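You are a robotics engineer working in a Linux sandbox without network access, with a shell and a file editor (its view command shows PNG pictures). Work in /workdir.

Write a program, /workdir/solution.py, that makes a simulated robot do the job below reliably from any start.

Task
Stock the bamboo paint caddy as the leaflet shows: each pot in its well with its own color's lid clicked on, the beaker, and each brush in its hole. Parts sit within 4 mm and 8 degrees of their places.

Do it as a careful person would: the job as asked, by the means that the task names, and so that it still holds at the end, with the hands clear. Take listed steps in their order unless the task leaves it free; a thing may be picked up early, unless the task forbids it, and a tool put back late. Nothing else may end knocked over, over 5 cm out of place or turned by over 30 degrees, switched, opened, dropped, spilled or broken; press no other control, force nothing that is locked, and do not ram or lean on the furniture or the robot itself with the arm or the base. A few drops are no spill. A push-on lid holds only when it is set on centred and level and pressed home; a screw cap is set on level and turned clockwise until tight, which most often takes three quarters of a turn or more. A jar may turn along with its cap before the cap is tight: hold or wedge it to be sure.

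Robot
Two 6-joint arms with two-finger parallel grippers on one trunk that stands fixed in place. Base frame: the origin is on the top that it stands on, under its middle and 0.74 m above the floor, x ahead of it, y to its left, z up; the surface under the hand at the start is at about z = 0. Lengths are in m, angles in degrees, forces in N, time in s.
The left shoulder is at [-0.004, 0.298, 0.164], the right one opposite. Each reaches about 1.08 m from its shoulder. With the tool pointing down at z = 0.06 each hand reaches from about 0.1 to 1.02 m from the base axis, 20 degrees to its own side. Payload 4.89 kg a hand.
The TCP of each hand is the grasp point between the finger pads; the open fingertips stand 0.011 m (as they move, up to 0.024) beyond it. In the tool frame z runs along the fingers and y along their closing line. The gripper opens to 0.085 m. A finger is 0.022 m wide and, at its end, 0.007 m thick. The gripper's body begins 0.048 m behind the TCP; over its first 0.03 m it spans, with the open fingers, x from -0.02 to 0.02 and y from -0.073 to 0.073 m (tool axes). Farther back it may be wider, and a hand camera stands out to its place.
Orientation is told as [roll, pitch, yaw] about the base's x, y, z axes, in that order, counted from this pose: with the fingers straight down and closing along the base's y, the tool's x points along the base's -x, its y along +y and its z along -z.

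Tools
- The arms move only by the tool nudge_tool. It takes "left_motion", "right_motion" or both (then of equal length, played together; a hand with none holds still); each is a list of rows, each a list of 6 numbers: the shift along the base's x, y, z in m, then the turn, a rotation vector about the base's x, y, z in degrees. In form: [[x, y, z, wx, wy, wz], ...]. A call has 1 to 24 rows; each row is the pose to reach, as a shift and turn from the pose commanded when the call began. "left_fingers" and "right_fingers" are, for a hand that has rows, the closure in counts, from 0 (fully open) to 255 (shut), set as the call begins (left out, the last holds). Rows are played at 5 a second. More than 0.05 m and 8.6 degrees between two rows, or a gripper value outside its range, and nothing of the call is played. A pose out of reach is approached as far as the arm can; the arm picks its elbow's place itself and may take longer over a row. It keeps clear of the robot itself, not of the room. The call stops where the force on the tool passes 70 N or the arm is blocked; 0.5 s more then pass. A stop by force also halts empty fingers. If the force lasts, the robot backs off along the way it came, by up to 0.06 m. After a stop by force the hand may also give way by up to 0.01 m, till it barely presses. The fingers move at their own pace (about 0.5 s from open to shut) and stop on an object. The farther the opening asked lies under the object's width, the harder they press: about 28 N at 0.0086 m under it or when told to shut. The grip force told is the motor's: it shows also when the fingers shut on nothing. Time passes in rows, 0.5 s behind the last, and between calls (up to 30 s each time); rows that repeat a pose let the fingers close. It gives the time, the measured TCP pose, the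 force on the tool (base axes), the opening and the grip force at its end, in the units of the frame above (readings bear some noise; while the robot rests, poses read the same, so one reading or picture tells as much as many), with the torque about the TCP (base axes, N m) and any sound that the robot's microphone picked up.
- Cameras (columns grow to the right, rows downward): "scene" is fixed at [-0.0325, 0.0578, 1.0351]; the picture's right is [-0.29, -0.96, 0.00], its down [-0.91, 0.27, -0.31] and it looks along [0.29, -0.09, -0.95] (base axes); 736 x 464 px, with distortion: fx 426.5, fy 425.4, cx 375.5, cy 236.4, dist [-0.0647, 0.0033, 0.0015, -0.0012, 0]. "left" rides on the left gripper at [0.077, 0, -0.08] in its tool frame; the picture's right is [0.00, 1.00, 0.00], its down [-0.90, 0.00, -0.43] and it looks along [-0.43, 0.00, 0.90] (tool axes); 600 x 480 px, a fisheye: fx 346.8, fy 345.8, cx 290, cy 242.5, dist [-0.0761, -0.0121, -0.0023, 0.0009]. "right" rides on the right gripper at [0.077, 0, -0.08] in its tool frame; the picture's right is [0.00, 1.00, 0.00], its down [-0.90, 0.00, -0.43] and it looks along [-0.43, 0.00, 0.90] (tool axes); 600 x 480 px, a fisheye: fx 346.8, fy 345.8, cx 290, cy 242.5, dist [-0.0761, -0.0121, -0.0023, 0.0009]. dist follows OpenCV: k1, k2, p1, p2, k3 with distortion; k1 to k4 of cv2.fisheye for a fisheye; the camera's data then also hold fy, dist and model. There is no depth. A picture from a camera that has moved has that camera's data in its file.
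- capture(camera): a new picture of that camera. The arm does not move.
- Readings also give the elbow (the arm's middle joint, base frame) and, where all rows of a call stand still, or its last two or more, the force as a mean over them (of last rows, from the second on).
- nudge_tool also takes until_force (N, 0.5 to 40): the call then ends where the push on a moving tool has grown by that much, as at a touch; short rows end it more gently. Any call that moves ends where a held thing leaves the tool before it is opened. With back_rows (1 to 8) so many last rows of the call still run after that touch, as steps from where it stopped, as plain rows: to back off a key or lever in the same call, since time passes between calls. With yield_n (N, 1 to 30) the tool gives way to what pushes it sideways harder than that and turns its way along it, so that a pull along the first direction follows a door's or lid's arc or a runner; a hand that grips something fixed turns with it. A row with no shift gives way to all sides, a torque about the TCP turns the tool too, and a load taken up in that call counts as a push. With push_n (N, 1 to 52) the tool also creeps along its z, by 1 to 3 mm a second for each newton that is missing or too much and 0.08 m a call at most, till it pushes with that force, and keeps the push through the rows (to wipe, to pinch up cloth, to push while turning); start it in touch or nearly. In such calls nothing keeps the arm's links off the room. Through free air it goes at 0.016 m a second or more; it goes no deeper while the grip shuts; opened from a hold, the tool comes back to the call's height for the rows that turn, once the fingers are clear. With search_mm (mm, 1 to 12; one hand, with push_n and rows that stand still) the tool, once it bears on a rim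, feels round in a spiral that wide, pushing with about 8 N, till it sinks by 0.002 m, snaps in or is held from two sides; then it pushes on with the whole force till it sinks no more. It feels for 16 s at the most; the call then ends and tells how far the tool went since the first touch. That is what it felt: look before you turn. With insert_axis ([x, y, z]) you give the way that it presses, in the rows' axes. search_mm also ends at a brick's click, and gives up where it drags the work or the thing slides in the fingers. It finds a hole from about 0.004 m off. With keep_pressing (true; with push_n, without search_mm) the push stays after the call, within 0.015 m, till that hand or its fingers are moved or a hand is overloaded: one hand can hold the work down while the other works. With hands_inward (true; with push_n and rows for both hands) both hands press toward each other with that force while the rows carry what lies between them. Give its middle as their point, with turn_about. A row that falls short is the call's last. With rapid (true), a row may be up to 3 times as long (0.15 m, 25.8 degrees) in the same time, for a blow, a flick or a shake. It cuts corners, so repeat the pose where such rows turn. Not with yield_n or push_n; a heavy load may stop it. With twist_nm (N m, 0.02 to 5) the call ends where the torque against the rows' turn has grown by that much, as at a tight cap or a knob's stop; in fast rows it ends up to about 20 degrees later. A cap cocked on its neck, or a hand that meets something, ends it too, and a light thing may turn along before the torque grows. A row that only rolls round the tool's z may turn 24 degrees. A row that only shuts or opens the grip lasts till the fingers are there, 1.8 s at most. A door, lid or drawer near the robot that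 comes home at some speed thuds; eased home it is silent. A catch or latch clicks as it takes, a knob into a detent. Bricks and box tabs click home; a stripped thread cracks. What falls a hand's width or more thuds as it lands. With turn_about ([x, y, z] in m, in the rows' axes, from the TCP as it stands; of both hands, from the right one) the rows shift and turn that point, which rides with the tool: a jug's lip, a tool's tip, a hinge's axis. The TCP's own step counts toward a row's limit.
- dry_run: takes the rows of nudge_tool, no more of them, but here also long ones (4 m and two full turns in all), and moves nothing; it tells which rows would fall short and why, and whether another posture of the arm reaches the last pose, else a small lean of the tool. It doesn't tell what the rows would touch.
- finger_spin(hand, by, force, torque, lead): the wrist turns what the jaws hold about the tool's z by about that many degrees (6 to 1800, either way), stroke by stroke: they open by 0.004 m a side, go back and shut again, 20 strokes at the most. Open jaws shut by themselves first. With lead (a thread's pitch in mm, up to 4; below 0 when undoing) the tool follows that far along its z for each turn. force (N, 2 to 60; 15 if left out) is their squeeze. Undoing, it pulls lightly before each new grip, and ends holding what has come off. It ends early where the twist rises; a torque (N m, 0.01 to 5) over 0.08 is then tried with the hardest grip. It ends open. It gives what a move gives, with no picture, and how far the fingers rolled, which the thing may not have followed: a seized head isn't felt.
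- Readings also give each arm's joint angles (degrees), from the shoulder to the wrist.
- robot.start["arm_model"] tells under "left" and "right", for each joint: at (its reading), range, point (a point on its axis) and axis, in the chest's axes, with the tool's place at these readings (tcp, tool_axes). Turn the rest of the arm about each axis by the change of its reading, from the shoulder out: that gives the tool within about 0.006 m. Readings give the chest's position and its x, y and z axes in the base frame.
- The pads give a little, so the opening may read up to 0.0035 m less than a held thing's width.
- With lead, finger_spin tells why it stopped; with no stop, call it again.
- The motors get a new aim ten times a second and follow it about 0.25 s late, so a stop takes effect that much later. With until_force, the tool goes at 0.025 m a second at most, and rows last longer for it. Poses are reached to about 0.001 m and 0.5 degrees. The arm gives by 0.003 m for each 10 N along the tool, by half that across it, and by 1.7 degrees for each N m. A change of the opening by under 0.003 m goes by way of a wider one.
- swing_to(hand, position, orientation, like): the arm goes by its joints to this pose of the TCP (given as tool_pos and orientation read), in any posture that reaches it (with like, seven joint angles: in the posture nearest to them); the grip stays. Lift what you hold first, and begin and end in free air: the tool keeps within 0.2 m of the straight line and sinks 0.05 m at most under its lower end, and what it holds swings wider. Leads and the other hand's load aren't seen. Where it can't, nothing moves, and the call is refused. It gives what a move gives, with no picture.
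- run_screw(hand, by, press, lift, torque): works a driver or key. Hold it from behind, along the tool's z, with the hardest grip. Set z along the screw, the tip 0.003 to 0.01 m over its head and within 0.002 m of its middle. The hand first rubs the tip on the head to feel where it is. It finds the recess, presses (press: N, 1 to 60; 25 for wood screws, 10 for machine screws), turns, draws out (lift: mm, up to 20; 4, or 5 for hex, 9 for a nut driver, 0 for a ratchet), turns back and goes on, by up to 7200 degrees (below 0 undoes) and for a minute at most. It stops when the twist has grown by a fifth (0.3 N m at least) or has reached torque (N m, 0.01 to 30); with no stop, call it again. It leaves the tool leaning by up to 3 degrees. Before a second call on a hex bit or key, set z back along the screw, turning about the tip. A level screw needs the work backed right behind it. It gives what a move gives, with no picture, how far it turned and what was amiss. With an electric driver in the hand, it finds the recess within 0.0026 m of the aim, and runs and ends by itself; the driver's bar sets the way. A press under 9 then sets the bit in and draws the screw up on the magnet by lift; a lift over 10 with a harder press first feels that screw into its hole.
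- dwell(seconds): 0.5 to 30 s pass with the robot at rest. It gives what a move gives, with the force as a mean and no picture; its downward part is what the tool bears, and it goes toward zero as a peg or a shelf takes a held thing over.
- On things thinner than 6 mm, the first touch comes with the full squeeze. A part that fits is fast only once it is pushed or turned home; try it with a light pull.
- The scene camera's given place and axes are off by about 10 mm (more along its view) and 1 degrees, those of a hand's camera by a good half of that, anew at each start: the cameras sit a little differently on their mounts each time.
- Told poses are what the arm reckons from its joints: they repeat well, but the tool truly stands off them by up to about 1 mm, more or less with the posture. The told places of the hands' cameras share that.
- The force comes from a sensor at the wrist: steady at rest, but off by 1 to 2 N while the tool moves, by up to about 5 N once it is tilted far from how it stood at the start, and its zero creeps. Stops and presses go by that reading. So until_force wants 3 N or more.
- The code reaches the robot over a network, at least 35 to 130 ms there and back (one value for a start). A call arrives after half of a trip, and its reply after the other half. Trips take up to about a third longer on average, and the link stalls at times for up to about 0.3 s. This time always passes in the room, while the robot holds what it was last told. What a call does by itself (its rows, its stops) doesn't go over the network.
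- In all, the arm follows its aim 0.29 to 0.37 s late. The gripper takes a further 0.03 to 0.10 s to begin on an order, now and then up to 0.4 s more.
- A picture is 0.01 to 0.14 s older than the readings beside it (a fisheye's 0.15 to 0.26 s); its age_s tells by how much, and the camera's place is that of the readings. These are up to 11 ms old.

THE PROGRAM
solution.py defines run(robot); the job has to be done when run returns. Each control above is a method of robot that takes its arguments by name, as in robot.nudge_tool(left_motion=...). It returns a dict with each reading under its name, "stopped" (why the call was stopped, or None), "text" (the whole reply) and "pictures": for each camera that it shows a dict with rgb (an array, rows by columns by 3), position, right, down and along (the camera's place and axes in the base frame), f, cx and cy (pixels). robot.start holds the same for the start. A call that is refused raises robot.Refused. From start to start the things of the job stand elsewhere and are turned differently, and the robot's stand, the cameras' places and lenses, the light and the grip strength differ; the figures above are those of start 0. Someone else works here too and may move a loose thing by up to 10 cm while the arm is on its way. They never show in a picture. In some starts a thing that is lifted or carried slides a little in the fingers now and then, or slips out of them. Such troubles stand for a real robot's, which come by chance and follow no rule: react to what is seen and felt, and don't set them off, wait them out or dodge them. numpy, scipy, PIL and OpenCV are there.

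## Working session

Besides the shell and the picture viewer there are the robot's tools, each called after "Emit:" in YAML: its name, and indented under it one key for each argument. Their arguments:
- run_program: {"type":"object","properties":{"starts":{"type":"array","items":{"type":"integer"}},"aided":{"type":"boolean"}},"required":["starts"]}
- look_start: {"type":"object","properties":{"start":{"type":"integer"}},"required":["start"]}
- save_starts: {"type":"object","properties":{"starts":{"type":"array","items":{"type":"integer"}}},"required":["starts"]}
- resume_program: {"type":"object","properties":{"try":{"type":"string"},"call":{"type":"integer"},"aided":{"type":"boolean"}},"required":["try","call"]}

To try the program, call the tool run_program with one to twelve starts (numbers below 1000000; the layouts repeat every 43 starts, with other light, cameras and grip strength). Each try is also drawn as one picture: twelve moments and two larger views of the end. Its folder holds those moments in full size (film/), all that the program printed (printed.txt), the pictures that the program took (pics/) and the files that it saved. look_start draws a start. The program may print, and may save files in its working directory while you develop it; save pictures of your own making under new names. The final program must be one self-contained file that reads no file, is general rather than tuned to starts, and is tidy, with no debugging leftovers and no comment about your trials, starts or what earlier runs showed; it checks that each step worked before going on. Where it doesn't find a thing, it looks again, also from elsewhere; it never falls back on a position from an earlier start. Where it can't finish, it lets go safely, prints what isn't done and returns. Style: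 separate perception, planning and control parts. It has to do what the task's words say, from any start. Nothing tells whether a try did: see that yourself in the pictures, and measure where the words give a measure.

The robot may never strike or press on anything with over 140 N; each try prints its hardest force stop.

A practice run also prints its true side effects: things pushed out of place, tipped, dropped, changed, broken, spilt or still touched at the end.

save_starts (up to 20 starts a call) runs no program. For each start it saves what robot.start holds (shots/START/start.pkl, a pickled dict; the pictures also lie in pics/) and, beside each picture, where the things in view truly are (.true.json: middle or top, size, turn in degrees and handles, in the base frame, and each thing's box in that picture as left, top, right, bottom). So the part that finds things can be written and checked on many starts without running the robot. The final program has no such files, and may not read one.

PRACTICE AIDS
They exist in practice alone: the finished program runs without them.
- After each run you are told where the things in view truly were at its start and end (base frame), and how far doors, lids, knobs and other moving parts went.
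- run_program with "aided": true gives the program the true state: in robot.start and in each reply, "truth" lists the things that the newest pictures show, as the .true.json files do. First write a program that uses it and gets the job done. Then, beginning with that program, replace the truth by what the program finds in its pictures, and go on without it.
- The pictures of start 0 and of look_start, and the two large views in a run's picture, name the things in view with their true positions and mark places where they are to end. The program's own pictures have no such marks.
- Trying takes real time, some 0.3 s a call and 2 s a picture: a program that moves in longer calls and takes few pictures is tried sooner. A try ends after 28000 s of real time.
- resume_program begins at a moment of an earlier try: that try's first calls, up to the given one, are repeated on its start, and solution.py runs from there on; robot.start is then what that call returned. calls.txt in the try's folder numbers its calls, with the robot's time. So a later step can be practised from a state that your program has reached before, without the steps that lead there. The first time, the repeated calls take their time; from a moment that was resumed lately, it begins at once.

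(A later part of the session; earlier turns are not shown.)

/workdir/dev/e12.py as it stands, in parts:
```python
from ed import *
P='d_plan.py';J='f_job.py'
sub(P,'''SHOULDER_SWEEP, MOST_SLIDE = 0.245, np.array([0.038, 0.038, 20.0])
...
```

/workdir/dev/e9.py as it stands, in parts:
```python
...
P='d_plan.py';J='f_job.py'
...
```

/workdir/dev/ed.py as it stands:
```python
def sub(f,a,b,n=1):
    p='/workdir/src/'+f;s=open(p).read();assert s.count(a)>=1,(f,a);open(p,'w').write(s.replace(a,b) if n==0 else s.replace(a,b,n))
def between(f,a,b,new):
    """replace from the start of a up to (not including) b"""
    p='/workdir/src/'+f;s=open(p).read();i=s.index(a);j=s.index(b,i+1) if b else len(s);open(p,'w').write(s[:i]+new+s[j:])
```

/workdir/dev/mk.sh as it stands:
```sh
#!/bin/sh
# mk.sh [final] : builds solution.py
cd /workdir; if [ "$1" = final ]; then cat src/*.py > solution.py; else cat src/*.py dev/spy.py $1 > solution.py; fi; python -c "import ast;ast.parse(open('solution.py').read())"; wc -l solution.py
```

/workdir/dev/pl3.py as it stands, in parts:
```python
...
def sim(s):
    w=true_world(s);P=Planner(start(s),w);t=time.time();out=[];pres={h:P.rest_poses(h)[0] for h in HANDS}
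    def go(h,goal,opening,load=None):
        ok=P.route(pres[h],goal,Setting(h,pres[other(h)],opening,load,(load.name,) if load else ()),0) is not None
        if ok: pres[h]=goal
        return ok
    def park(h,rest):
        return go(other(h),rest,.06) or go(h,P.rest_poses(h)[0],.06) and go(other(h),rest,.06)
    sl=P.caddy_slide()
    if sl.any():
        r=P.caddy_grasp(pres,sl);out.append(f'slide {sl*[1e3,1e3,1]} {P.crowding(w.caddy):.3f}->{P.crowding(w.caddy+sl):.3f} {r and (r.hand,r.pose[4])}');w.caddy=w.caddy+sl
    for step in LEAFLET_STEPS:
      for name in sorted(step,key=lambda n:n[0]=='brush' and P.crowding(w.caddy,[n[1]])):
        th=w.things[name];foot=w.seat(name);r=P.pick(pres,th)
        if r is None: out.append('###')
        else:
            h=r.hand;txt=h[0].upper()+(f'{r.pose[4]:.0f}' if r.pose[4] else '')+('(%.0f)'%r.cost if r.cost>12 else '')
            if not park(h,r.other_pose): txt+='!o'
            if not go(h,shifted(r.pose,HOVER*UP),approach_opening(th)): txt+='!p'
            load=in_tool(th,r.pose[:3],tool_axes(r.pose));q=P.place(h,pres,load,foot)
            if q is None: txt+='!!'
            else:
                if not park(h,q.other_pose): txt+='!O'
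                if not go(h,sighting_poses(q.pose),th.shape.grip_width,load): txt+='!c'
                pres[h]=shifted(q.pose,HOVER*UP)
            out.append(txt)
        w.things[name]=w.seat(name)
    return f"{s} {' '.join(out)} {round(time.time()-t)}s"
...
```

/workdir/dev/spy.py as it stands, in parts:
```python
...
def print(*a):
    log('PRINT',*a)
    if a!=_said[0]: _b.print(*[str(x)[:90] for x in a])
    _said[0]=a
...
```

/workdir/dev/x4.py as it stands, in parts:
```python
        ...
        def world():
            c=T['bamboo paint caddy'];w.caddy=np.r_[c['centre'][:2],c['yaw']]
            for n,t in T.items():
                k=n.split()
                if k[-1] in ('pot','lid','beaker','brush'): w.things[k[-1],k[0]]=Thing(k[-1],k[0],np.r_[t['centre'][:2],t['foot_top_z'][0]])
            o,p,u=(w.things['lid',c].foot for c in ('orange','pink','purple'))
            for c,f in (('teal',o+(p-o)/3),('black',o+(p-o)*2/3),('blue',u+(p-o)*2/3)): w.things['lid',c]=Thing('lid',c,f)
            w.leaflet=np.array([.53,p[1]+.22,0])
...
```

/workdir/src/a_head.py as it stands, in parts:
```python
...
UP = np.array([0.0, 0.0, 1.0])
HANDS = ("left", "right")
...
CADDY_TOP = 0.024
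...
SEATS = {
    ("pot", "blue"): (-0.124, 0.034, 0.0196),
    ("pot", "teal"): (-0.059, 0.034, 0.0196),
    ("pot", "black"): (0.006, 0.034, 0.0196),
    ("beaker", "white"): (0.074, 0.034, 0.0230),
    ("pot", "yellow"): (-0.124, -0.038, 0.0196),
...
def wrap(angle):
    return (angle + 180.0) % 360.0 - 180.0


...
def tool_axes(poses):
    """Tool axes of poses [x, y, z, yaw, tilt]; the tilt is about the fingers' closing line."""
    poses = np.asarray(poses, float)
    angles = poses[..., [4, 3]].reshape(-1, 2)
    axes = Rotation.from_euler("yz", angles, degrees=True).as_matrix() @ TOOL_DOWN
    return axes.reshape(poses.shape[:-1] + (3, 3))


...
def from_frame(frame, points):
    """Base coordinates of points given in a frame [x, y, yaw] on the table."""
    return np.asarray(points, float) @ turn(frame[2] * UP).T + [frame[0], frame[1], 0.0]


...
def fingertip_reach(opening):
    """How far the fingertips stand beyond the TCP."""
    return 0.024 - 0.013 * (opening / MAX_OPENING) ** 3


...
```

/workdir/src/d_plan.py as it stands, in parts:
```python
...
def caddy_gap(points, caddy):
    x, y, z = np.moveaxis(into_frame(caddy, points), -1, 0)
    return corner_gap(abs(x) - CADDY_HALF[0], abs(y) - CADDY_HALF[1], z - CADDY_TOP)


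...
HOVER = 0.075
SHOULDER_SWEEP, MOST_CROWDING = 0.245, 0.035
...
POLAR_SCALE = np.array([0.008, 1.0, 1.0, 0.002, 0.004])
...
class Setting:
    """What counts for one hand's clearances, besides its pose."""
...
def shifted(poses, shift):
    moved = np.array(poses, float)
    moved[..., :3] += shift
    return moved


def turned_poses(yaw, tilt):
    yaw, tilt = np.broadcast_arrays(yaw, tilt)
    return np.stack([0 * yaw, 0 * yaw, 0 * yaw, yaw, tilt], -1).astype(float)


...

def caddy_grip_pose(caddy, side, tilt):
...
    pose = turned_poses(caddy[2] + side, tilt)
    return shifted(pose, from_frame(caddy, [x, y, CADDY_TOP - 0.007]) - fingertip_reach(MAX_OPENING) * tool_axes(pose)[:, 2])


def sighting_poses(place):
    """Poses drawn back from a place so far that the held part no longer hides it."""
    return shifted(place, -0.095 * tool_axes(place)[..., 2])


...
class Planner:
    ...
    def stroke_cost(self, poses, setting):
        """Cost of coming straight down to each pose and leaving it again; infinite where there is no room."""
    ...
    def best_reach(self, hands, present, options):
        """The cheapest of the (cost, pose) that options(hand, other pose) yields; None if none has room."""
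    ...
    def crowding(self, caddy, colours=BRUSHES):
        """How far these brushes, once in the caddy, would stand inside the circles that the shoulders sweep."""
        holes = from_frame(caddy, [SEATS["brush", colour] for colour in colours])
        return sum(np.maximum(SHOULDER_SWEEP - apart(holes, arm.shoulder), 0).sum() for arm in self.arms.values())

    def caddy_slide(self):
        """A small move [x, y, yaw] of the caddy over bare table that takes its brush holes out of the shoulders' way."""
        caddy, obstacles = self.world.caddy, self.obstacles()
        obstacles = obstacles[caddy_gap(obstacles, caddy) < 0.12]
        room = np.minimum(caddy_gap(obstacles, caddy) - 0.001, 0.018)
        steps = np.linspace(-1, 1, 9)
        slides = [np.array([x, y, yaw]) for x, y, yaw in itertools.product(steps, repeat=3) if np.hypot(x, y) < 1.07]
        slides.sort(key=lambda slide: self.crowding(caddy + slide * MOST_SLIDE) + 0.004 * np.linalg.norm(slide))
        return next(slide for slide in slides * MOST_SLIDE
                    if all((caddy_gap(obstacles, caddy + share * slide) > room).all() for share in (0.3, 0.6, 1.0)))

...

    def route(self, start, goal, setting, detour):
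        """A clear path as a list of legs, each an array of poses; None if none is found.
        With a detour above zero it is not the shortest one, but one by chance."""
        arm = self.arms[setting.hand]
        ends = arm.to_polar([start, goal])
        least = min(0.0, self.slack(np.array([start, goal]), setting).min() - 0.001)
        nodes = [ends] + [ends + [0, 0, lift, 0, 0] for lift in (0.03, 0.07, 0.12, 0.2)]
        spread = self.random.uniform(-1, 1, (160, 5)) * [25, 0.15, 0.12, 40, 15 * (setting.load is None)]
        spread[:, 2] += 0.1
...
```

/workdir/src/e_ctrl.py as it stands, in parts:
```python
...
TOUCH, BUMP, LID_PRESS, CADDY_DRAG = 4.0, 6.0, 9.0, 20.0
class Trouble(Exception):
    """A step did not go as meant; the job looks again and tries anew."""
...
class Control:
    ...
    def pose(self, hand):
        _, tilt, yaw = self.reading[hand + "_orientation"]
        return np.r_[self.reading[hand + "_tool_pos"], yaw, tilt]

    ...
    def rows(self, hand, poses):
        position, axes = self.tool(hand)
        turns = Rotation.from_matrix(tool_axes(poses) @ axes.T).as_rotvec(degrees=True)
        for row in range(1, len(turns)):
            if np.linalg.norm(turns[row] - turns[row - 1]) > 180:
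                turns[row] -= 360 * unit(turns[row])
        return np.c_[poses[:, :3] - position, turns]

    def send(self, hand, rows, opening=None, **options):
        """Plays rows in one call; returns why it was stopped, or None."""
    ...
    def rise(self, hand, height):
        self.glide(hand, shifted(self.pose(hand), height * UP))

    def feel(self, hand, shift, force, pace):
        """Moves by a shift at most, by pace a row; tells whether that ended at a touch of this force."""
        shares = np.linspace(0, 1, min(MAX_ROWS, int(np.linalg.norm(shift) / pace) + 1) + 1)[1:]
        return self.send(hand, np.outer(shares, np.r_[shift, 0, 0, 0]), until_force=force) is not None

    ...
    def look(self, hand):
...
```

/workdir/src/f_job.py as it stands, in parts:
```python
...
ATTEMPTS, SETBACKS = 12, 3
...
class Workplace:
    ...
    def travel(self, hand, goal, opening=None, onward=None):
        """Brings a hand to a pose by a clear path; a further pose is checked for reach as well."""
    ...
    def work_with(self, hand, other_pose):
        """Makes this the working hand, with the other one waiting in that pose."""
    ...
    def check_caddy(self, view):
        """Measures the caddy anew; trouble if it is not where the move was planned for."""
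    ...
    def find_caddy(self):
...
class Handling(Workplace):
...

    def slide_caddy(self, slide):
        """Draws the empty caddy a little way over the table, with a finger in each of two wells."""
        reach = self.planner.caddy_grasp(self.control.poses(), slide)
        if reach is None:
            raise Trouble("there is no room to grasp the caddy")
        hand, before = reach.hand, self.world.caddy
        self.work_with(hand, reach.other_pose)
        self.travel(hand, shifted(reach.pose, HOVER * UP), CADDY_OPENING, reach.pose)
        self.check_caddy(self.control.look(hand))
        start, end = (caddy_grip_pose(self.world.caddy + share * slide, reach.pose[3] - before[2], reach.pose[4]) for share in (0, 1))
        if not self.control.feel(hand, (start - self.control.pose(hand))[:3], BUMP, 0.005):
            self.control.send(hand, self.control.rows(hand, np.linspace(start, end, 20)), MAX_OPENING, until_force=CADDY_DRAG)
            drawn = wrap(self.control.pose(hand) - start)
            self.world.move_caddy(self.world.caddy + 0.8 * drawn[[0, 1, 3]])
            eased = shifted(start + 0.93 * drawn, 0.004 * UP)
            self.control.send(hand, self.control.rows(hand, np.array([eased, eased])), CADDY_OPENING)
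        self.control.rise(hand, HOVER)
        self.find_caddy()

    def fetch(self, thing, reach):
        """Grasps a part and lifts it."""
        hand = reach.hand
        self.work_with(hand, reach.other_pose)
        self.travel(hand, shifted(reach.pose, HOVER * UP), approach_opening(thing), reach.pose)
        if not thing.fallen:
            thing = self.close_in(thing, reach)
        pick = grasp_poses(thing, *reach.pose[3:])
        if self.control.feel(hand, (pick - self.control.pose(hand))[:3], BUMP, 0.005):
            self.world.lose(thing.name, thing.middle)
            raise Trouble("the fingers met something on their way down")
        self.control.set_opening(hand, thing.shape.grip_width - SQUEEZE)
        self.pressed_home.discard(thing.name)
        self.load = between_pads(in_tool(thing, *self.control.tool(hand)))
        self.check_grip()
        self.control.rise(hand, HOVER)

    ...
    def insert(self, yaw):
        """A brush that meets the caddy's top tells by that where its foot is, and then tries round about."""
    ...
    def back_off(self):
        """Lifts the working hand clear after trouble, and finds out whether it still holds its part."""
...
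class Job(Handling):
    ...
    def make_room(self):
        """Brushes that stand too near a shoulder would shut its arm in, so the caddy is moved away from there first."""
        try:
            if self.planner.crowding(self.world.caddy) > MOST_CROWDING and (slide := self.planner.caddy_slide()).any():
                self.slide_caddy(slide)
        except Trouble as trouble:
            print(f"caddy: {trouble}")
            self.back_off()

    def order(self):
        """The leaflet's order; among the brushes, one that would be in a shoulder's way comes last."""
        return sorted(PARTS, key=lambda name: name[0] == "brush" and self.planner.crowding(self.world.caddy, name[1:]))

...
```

```bash
cd /workdir; for s in 91 92 98; do echo == $s; grep -m1 -A6 "# caddy" runs/023_start$s/spy.txt | cut -c1-220; done; for s in 93 98; do echo == $s; grep -B9 -A3 "PRINT.*does not show" runs/023_start$s/spy.txt | cut -c1-200; done; for d in runs/023_*; do echo -n "$(grep -c snap $d/spy.txt) "; done; ls runs/023_start91; du -sh runs; df -h /workdir | tail -1
```

```text
== 91
   # caddy [ 246.6 -202.2  194.9]
77 171.8 r 15 [0.1996, -0.1756, 0.0281] [0.0, -0.2, 105.0] F [-0.6, 0.1, 0.4] w 0.0772 0.1
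78 174.1 r 20 [0.2053, -0.1622, 0.0291] [0.3, 0.2, 98.9] F [-1.9, 1.9, 1.0] w 0.0856 0.1 stopped in row 8 (right hand): the force on the tool changed by as much as was asked; the 
79 175.3 r 2 [0.205, -0.1636, 0.0321] [-0.2, 0.0, 99.6] F [-2.7, 1.2, -1.0] w 0.0768 0.0
80 177.2 r 6 [0.2059, -0.1636, 0.108] [0.3, 0.3, 99.5] F [-0.5, -0.1, -0.4] w 0.0772 0.0
81 dry_run
82 180.4 r 11 [0.2291, -0.2177, 0.3068] [-0.2, 0.2, 49.8] F [-0.9, 0.1, -0.1] w 0.0852 0.1
== 92
   # caddy [ 183.5 -115.3  264. ]
51 114.9 r 16 [0.1417, -0.1498, 0.0277] [-0.1, -0.1, -5.9] F [-0.7, 0.1, 1.2] w 0.0771 0.0
52 119.7 r 20 [0.1642, -0.1237, 0.0309] [0.8, 0.1, 10.9] F [-1.1, -0.4, 5.5] w 0.0858 0.0 stopped in row 20 (right hand): the force on the tool changed by as much as was asked; the
53 121.5 r 2 [0.1626, -0.1245, 0.0346] [0.0, -0.3, 10.3] F [1.5, 2.0, 6.6] w 0.0794 3.1
54 123.4 r 6 [0.1615, -0.1259, 0.1068] [-0.7, 0.1, 10.4] F [-0.7, -0.2, 0.8] w 0.0771 0.2
55 dry_run
56 126.7 r 12 [0.1878, -0.1256, 0.3075] [0.1, -0.1, 66.4] F [-0.9, -0.7, 0.5] w 0.0851 0.2
== 98
   # caddy [ 201.2 -187.1  190. ]
52 121.6 r 16 [0.1569, -0.1564, 0.0279] [-0.3, -0.2, 100.1] F [0.3, 0.1, 0.3] w 0.0772 0.0
53 126.4 r 20 [0.1936, -0.1204, 0.0285] [0.5, -0.1, 75.7] F [-1.8, -0.7, 0.8] w 0.0851 0.1
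54 127.5 r 2 [0.1912, -0.1222, 0.0317] [-0.4, -0.1, 76.7] F [-0.9, 2.1, -0.3] w 0.0779 0.1
55 129.5 r 6 [0.1909, -0.1231, 0.1069] [0.1, -0.1, 76.7] F [0.4, -0.1, -0.1] w 0.0772 0.0
56 dry_run
57 132.4 r 10 [0.2126, -0.1866, 0.3074] [0.3, 0.2, 56.9] F [0.3, 0.1, -0.5] w 0.0851 0.1
== 93
422 662.1 r 1 [0.406, -0.2714, 0.1549] [0.1, 0.0, 20.0] F [-0.1, 0.3, 1.3] w 0.0136 26.2
423 663.0 r 1 [0.4063, -0.2714, 0.1503] [0.1, 0.0, 20.0] F [-0.5, 0.0, 0.7] w 0.0136 26.3
424 664.1 r 2 [0.4063, -0.2715, 0.1431] [0.1, -0.1, 20.0] F [-0.4, -0.2, 0.7] w 0.0136 26.2
425 667.5 r 16 [0.4064, -0.2713, 0.12] [0.1, 0.0, 20.0] F [-0.6, -0.5, 1.3] w 0.0136 26.2 stopped in row 14 (right hand): the force on the tool changed by as much as was asked; the
   # touch ('brush', 'red') short 0.1 off [-0.  -0.1]
426 668.8 r 2 [0.4063, -0.2713, 0.12] [0.1, 0.0, 20.0] F [-0.2, -0.6, 0.9] w 0.0284 0.0
427 670.7 r 6 [0.4061, -0.2715, 0.195] [0.1, 0.0, 20.0] F [0.2, -0.3, -0.2] w 0.0284 0.0
428 capture g stock advance
   # fit confirm ('brush', 'red') [ 404.7 -273.9    8. ] [-1.4 -2.6 -0. ] [0. 0.] sup 0.25 view 1.00
   # PRINT red brush: it does not show in its place
429 672.3 r 4 [0.4062, -0.2715, 0.195] [0.1, 0.0, 20.0] F [0.6, -0.4, -0.6] w 0.0284 0.0
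430 dry_run
431 674.4 r 6 [0.3804, -0.2822, 0.2644] [-0.2, 0.0, 23.3] F [-0.2, 0.7, 0.6] w 0.0848 0.0
== 98
   # caddy [ 222.7 -163.1  175.3]
387 650.8 r 6 [0.0896, -0.1521, 0.1491] [0.0, -0.2, 69.7] F [0.3, -0.3, -0.2] w 0.0115 12.9
388 652.2 r 3 [0.0894, -0.1522, 0.1325] [0.0, -0.2, 69.7] F [0.4, -0.4, -0.2] w 0.0115 13.0
389 655.7 r 16 [0.0896, -0.1517, 0.1101] [0.0, -0.3, 69.7] F [0.2, -0.1, 0.4] w 0.0115 13.4 stopped in row 14 (right hand): the force on the tool changed by as much as was asked; the
   # touch ('brush', 'green') short 0.3 off [0.2 0.7]
390 657.0 r 2 [0.0896, -0.1517, 0.1101] [0.0, -0.3, 69.7] F [0.1, -0.3, -0.2] w 0.0256 0.1
391 659.0 r 6 [0.0894, -0.152, 0.1851] [0.0, -0.3, 69.7] F [0.5, 0.2, -0.5] w 0.0259 0.0
392 capture g stock advance
   # fit confirm ('brush', 'green') [  86.4 -154.3    8. ] [-2.7 -2.1 -0. ] [-0.1  0. ] sup 0.81 view 1.00
   # PRINT green brush: it does not show in its place
393 660.6 r 4 [0.0894, -0.1519, 0.185] [0.0, -0.3, 69.7] F [-0.1, -0.2, -0.3] w 0.0259 0.0
394 dry_run
395 663.0 r 7 [0.0863, -0.1806, 0.2643] [0.1, 0.1, 84.0] F [0.5, -0.1, -0.5] w 0.0851 0.0
7 7 7 7 7 7 7 7 7 7 7 7 calls.txt
film
film.png
pics
printed.txt
solution.py
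spy.pkl
spy.txt
6.4G	runs
/dev/vda        252G  8.6G   73G  11% /
```

```bash
cd /workdir; python - <<'E'
import sys; sys.path.insert(0,'dev')
from ed import *
sub('d_plan.py','MOST_SLIDE, CADDY_OPENING = np.array([0.040, 0.040, 25.0]), 0.077','MOST_SLIDE, CADDY_OPENING, CADDY_PLAY = np.array([0.039, 0.039, 20.0]), 0.081, 8.0')
between('d_plan.py','def caddy_grip_pose','def sighting_poses','''def drag_poses(caddy, goal, side, tilt):
    """First and last pose for drawing the caddy with a finger in each of two wells. The hand
    turns farther by the fingers' play, and rises on its way so that it does not pin the caddy down."""
    x, y, _ = np.mean([SEATS["pot", "pink"], SEATS["pot", "purple"]], 0)
    tips = [from_frame(caddy, [x, y, CADDY_TOP - 0.0125]), from_frame(goal, [x, y, CADDY_TOP - 0.006])]
    poses = turned_poses(side + np.array([caddy[2], goal[2] + np.clip(2 * (goal - caddy)[2], -CADDY_PLAY, CADDY_PLAY)]), tilt)
    return shifted(poses, tips - fingertip_reach(CADDY_OPENING) * tool_axes(poses)[..., 2])


''')
between('d_plan.py','    def caddy_slide','    def route','''    def roomier_place(self, home):
        """A frame near its home to which the caddy can slide over bare table, with its brush holes out of the shoulders' way."""
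        caddy, obstacles = self.world.caddy, self.obstacles()
        obstacles = obstacles[caddy_gap(obstacles, caddy) < 0.2]
        room = np.minimum(caddy_gap(obstacles, caddy) - 0.001, 0.018)
        shares = [np.array(share) for share in itertools.product(np.linspace(-1, 1, 9), repeat=3) if np.hypot(*share[:2]) < 1.07]
        shares.sort(key=lambda share: self.crowding(home + share * MOST_SLIDE) + 0.004 * np.linalg.norm(share))
        return next((goal for goal in home + shares * MOST_SLIDE
                     if all((caddy_gap(obstacles, frame) > room).all() for frame in np.linspace(caddy, goal, 5))), caddy)

    def caddy_grasp(self, present, goal):
        """How to hook the fingers into the empty caddy to draw it to this frame."""
        def options(hand, rest):
            for side, tilt in itertools.product((90, -90), (0, 10, -10)):
                poses = drag_poses(self.world.caddy, goal, side, tilt)
                yield abs(tilt) / 2 + self.stroke_cost(shifted(poses, 0.02 * UP), Setting(hand, rest, CADDY_OPENING)).max(), poses[0]

        return self.best_reach(HANDS, present, options)

''')
between('f_job.py','    def slide_caddy','    def fetch(self','''    def slide_caddy(self, goal):
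        """Draws the empty caddy a little way over the table."""
        reach = self.planner.caddy_grasp(self.control.poses(), goal)
        if reach is None:
            raise Trouble("there is no room to grasp it")
        hand, side = reach.hand, reach.pose[3] - self.world.caddy[2]
        self.work_with(hand, reach.other_pose)
        self.travel(hand, shifted(reach.pose, HOVER * UP), CADDY_OPENING, reach.pose)
        self.check_caddy(self.control.look(hand))
        start, end = drag_poses(self.world.caddy, goal, side, reach.pose[4])
        if not self.control.feel(hand, (start - self.control.pose(hand))[:3], BUMP, 0.005):
            self.control.send(hand, self.control.rows(hand, np.linspace(start, end, 20)), until_force=CADDY_DRAG)
            drawn = wrap(self.control.pose(hand) - start)
            self.control.send(hand, self.control.rows(hand, np.array([shifted(start + 0.9 * drawn, 0.004 * UP)])))
        self.control.rise(hand, HOVER)
        self.find_caddy()

''')
between('f_job.py','''        try:
            if self.planner.crowding(self.world.caddy) > MOST_CROWDING''','    def order','''        home = self.world.caddy
        for _ in range(SETBACKS if self.planner.crowding(home) > MOST_CROWDING else 0):
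            goal = self.planner.roomier_place(home)
            if self.planner.crowding(self.world.caddy) - self.planner.crowding(goal) < MOST_CROWDING / 2:
                return
            try:
                self.slide_caddy(goal)
            except Trouble as trouble:
                print(f"caddy: {trouble}")
                self.back_off()

''')
s=open('dev/pl3.py').read()
i=s.index('    sl=P.caddy_slide()');j=s.index('    for step in')
s=s[:i]+'''    if P.crowding(w.caddy)>MOST_CROWDING:
        g=P.roomier_place(w.caddy);r=P.caddy_grasp(pres,g);out.append(f'slide {(g-w.caddy)*[1e3,1e3,1]} {P.crowding(w.caddy):.3f}->{P.crowding(g):.3f} {r and (r.hand,r.pose[4])}');w.caddy=g
    else: out.append(f'{P.crowding(w.caddy):.3f}')
'''+s[j:];open('dev/pl3.py','w').write(s)
E
sh dev/mk.sh final; cd dev; OMP_NUM_THREADS=1 timeout 570 python pl3.py | cut -c1-200
```

```text
2067 solution.py
0 0.000 L L L L L R R R R R L L L L L R R R 13s
1 0.000 L L R R R R10 L L L R L L L L L R R R 17s
2 0.000 L L L L L L L-20 L L L L L L L L R R R 13s
3 0.000 R L L L L L L L L L L-20 L L L L R R R 12s
4 0.000 R R R R R R R R R R L L L L L R R R 13s
5 slide [  9.75  39.   -20.  ] 0.159->0.016 ('right', np.float64(0.0)) R R R R R R R R L R L-10 L L-10 L-10 R R R R 16s
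6 slide [ 9.75 39.   15.  ] 0.117->0.014 ('right', np.float64(0.0)) L L L R R R L L L R L-20 L L L L R-15 R R 15s
7 0.000 R R R R R R R R L R L-10 L L-10 L-10 L R R R 15s
8 0.000 R R R R R R R R R R L L L L L R R R 11s
9 0.000 R R R R R-10 R L L L R L L L L L R R R 12s
10 0.000 R R R R L L L L L R L L L L L R R R 12s
11 0.000 L L-10 L L L L L L L R L L L L R R R R 13s
12 slide [ 19.5   29.25 -20.  ] 0.112->0.003 ('right', np.float64(0.0)) R10 R R R R R R R L R L-10 R L L-10 L R R R 16s
13 0.000 R R R R R-10 R R R R R L L L L L R R R 14s
14 0.000 L L-20 L L L L L L L L L L L L L R R R 13s
15 0.000 L L L L L L L L L R L L L L L R R R 12s
16 0.000 L L L L R R R R R R L L L L L R R R 13s
17 0.000 L20 L L L L L L L L L L-10 L L L L R R5 R 15s
18 0.028 L L L L L L L10 R R R L L L L R R R R 16s
19 0.000 R R R L R R R R R R L L L L L R R R 13s
20 0.000 R R20 R R R L L R R10 R R R R20 R R R R R 13s
21 0.000 L L L L L L L L L R L L L L L R R R 13s
22 0.000 L R R R R R L L L R L L L L L R L-5 R 16s
23 0.000 L L L L L L L L L L L-10 L L L L R R R 14s
24 0.000 L L-10 L L10 L R R R R R L L L L L L L-5 L 16s
25 0.000 R R R R R-20 R R-10 R R R L L L L L R R R 14s
26 0.000 R R R R L L L L L R L L L L L R R R 13s
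27 0.000 L L L L R R R R R R L L L R R R R5 R 14s
28 0.000 L L L L L R R R R R L L L L L R R R 13s
29 0.000 R R L L L L L R R R10 R10 R R10 R10 R R R R 16s
30 0.000 L L L L L L L L L R L L L L L R R R 12s
31 0.000 L L L L L L L10 L L R L L L L L R R R 12s
32 0.000 L L L L L R R R R R L L L L L R R R 13s
33 0.000 L L R R R10 R R R R R L L L L L R R R 13s
34 0.000 L L R R R R R R R R L L L L L R R5 R 15s
35 0.000 L L L L L R R R R R L L L R R R R R 13s
36 0.000 R L L-10 L L L L L L L-10 L-10 L L-10 L-10 L R R R 19s
37 0.000 R R R R R L L L L R L L L L L10 R R R 13s
38 0.000 L L L L L20 L L L L R L L L L L R R R 12s
39 0.000 L L L L L L L L L R L L L L L R R R 12s
40 0.000 L10 L L L R R L L L L L L L R10 R R R R 16s
41 0.000 L-10 L10 L L L L L L L R L-10 L L L L R R R 15s
42 0.000 L L L R R R R R R R L L L L L R R R 12s
```

```bash
cd /workdir; sh dev/mk.sh; rm -rf runs/00*_start*/pics runs/01[0-8]_start*/pics; cat > dev/rep.sh <<'E'
#!/bin/sh
# rep.sh NNN : snaps and troubles of each try
cd /workdir; for d in runs/$1_*; do echo "$d snaps $(grep -c snap $d/spy.txt) $(grep -h 'heard' $d/spy.txt | grep -v snap | sed 's/.*heard/heard/' | tr '\n' ';') | $(grep PRINT $d/spy.txt | cut -c12-70 | uniq | tr '\n' ';')"; done
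E
```

```text
2127 solution.py
```

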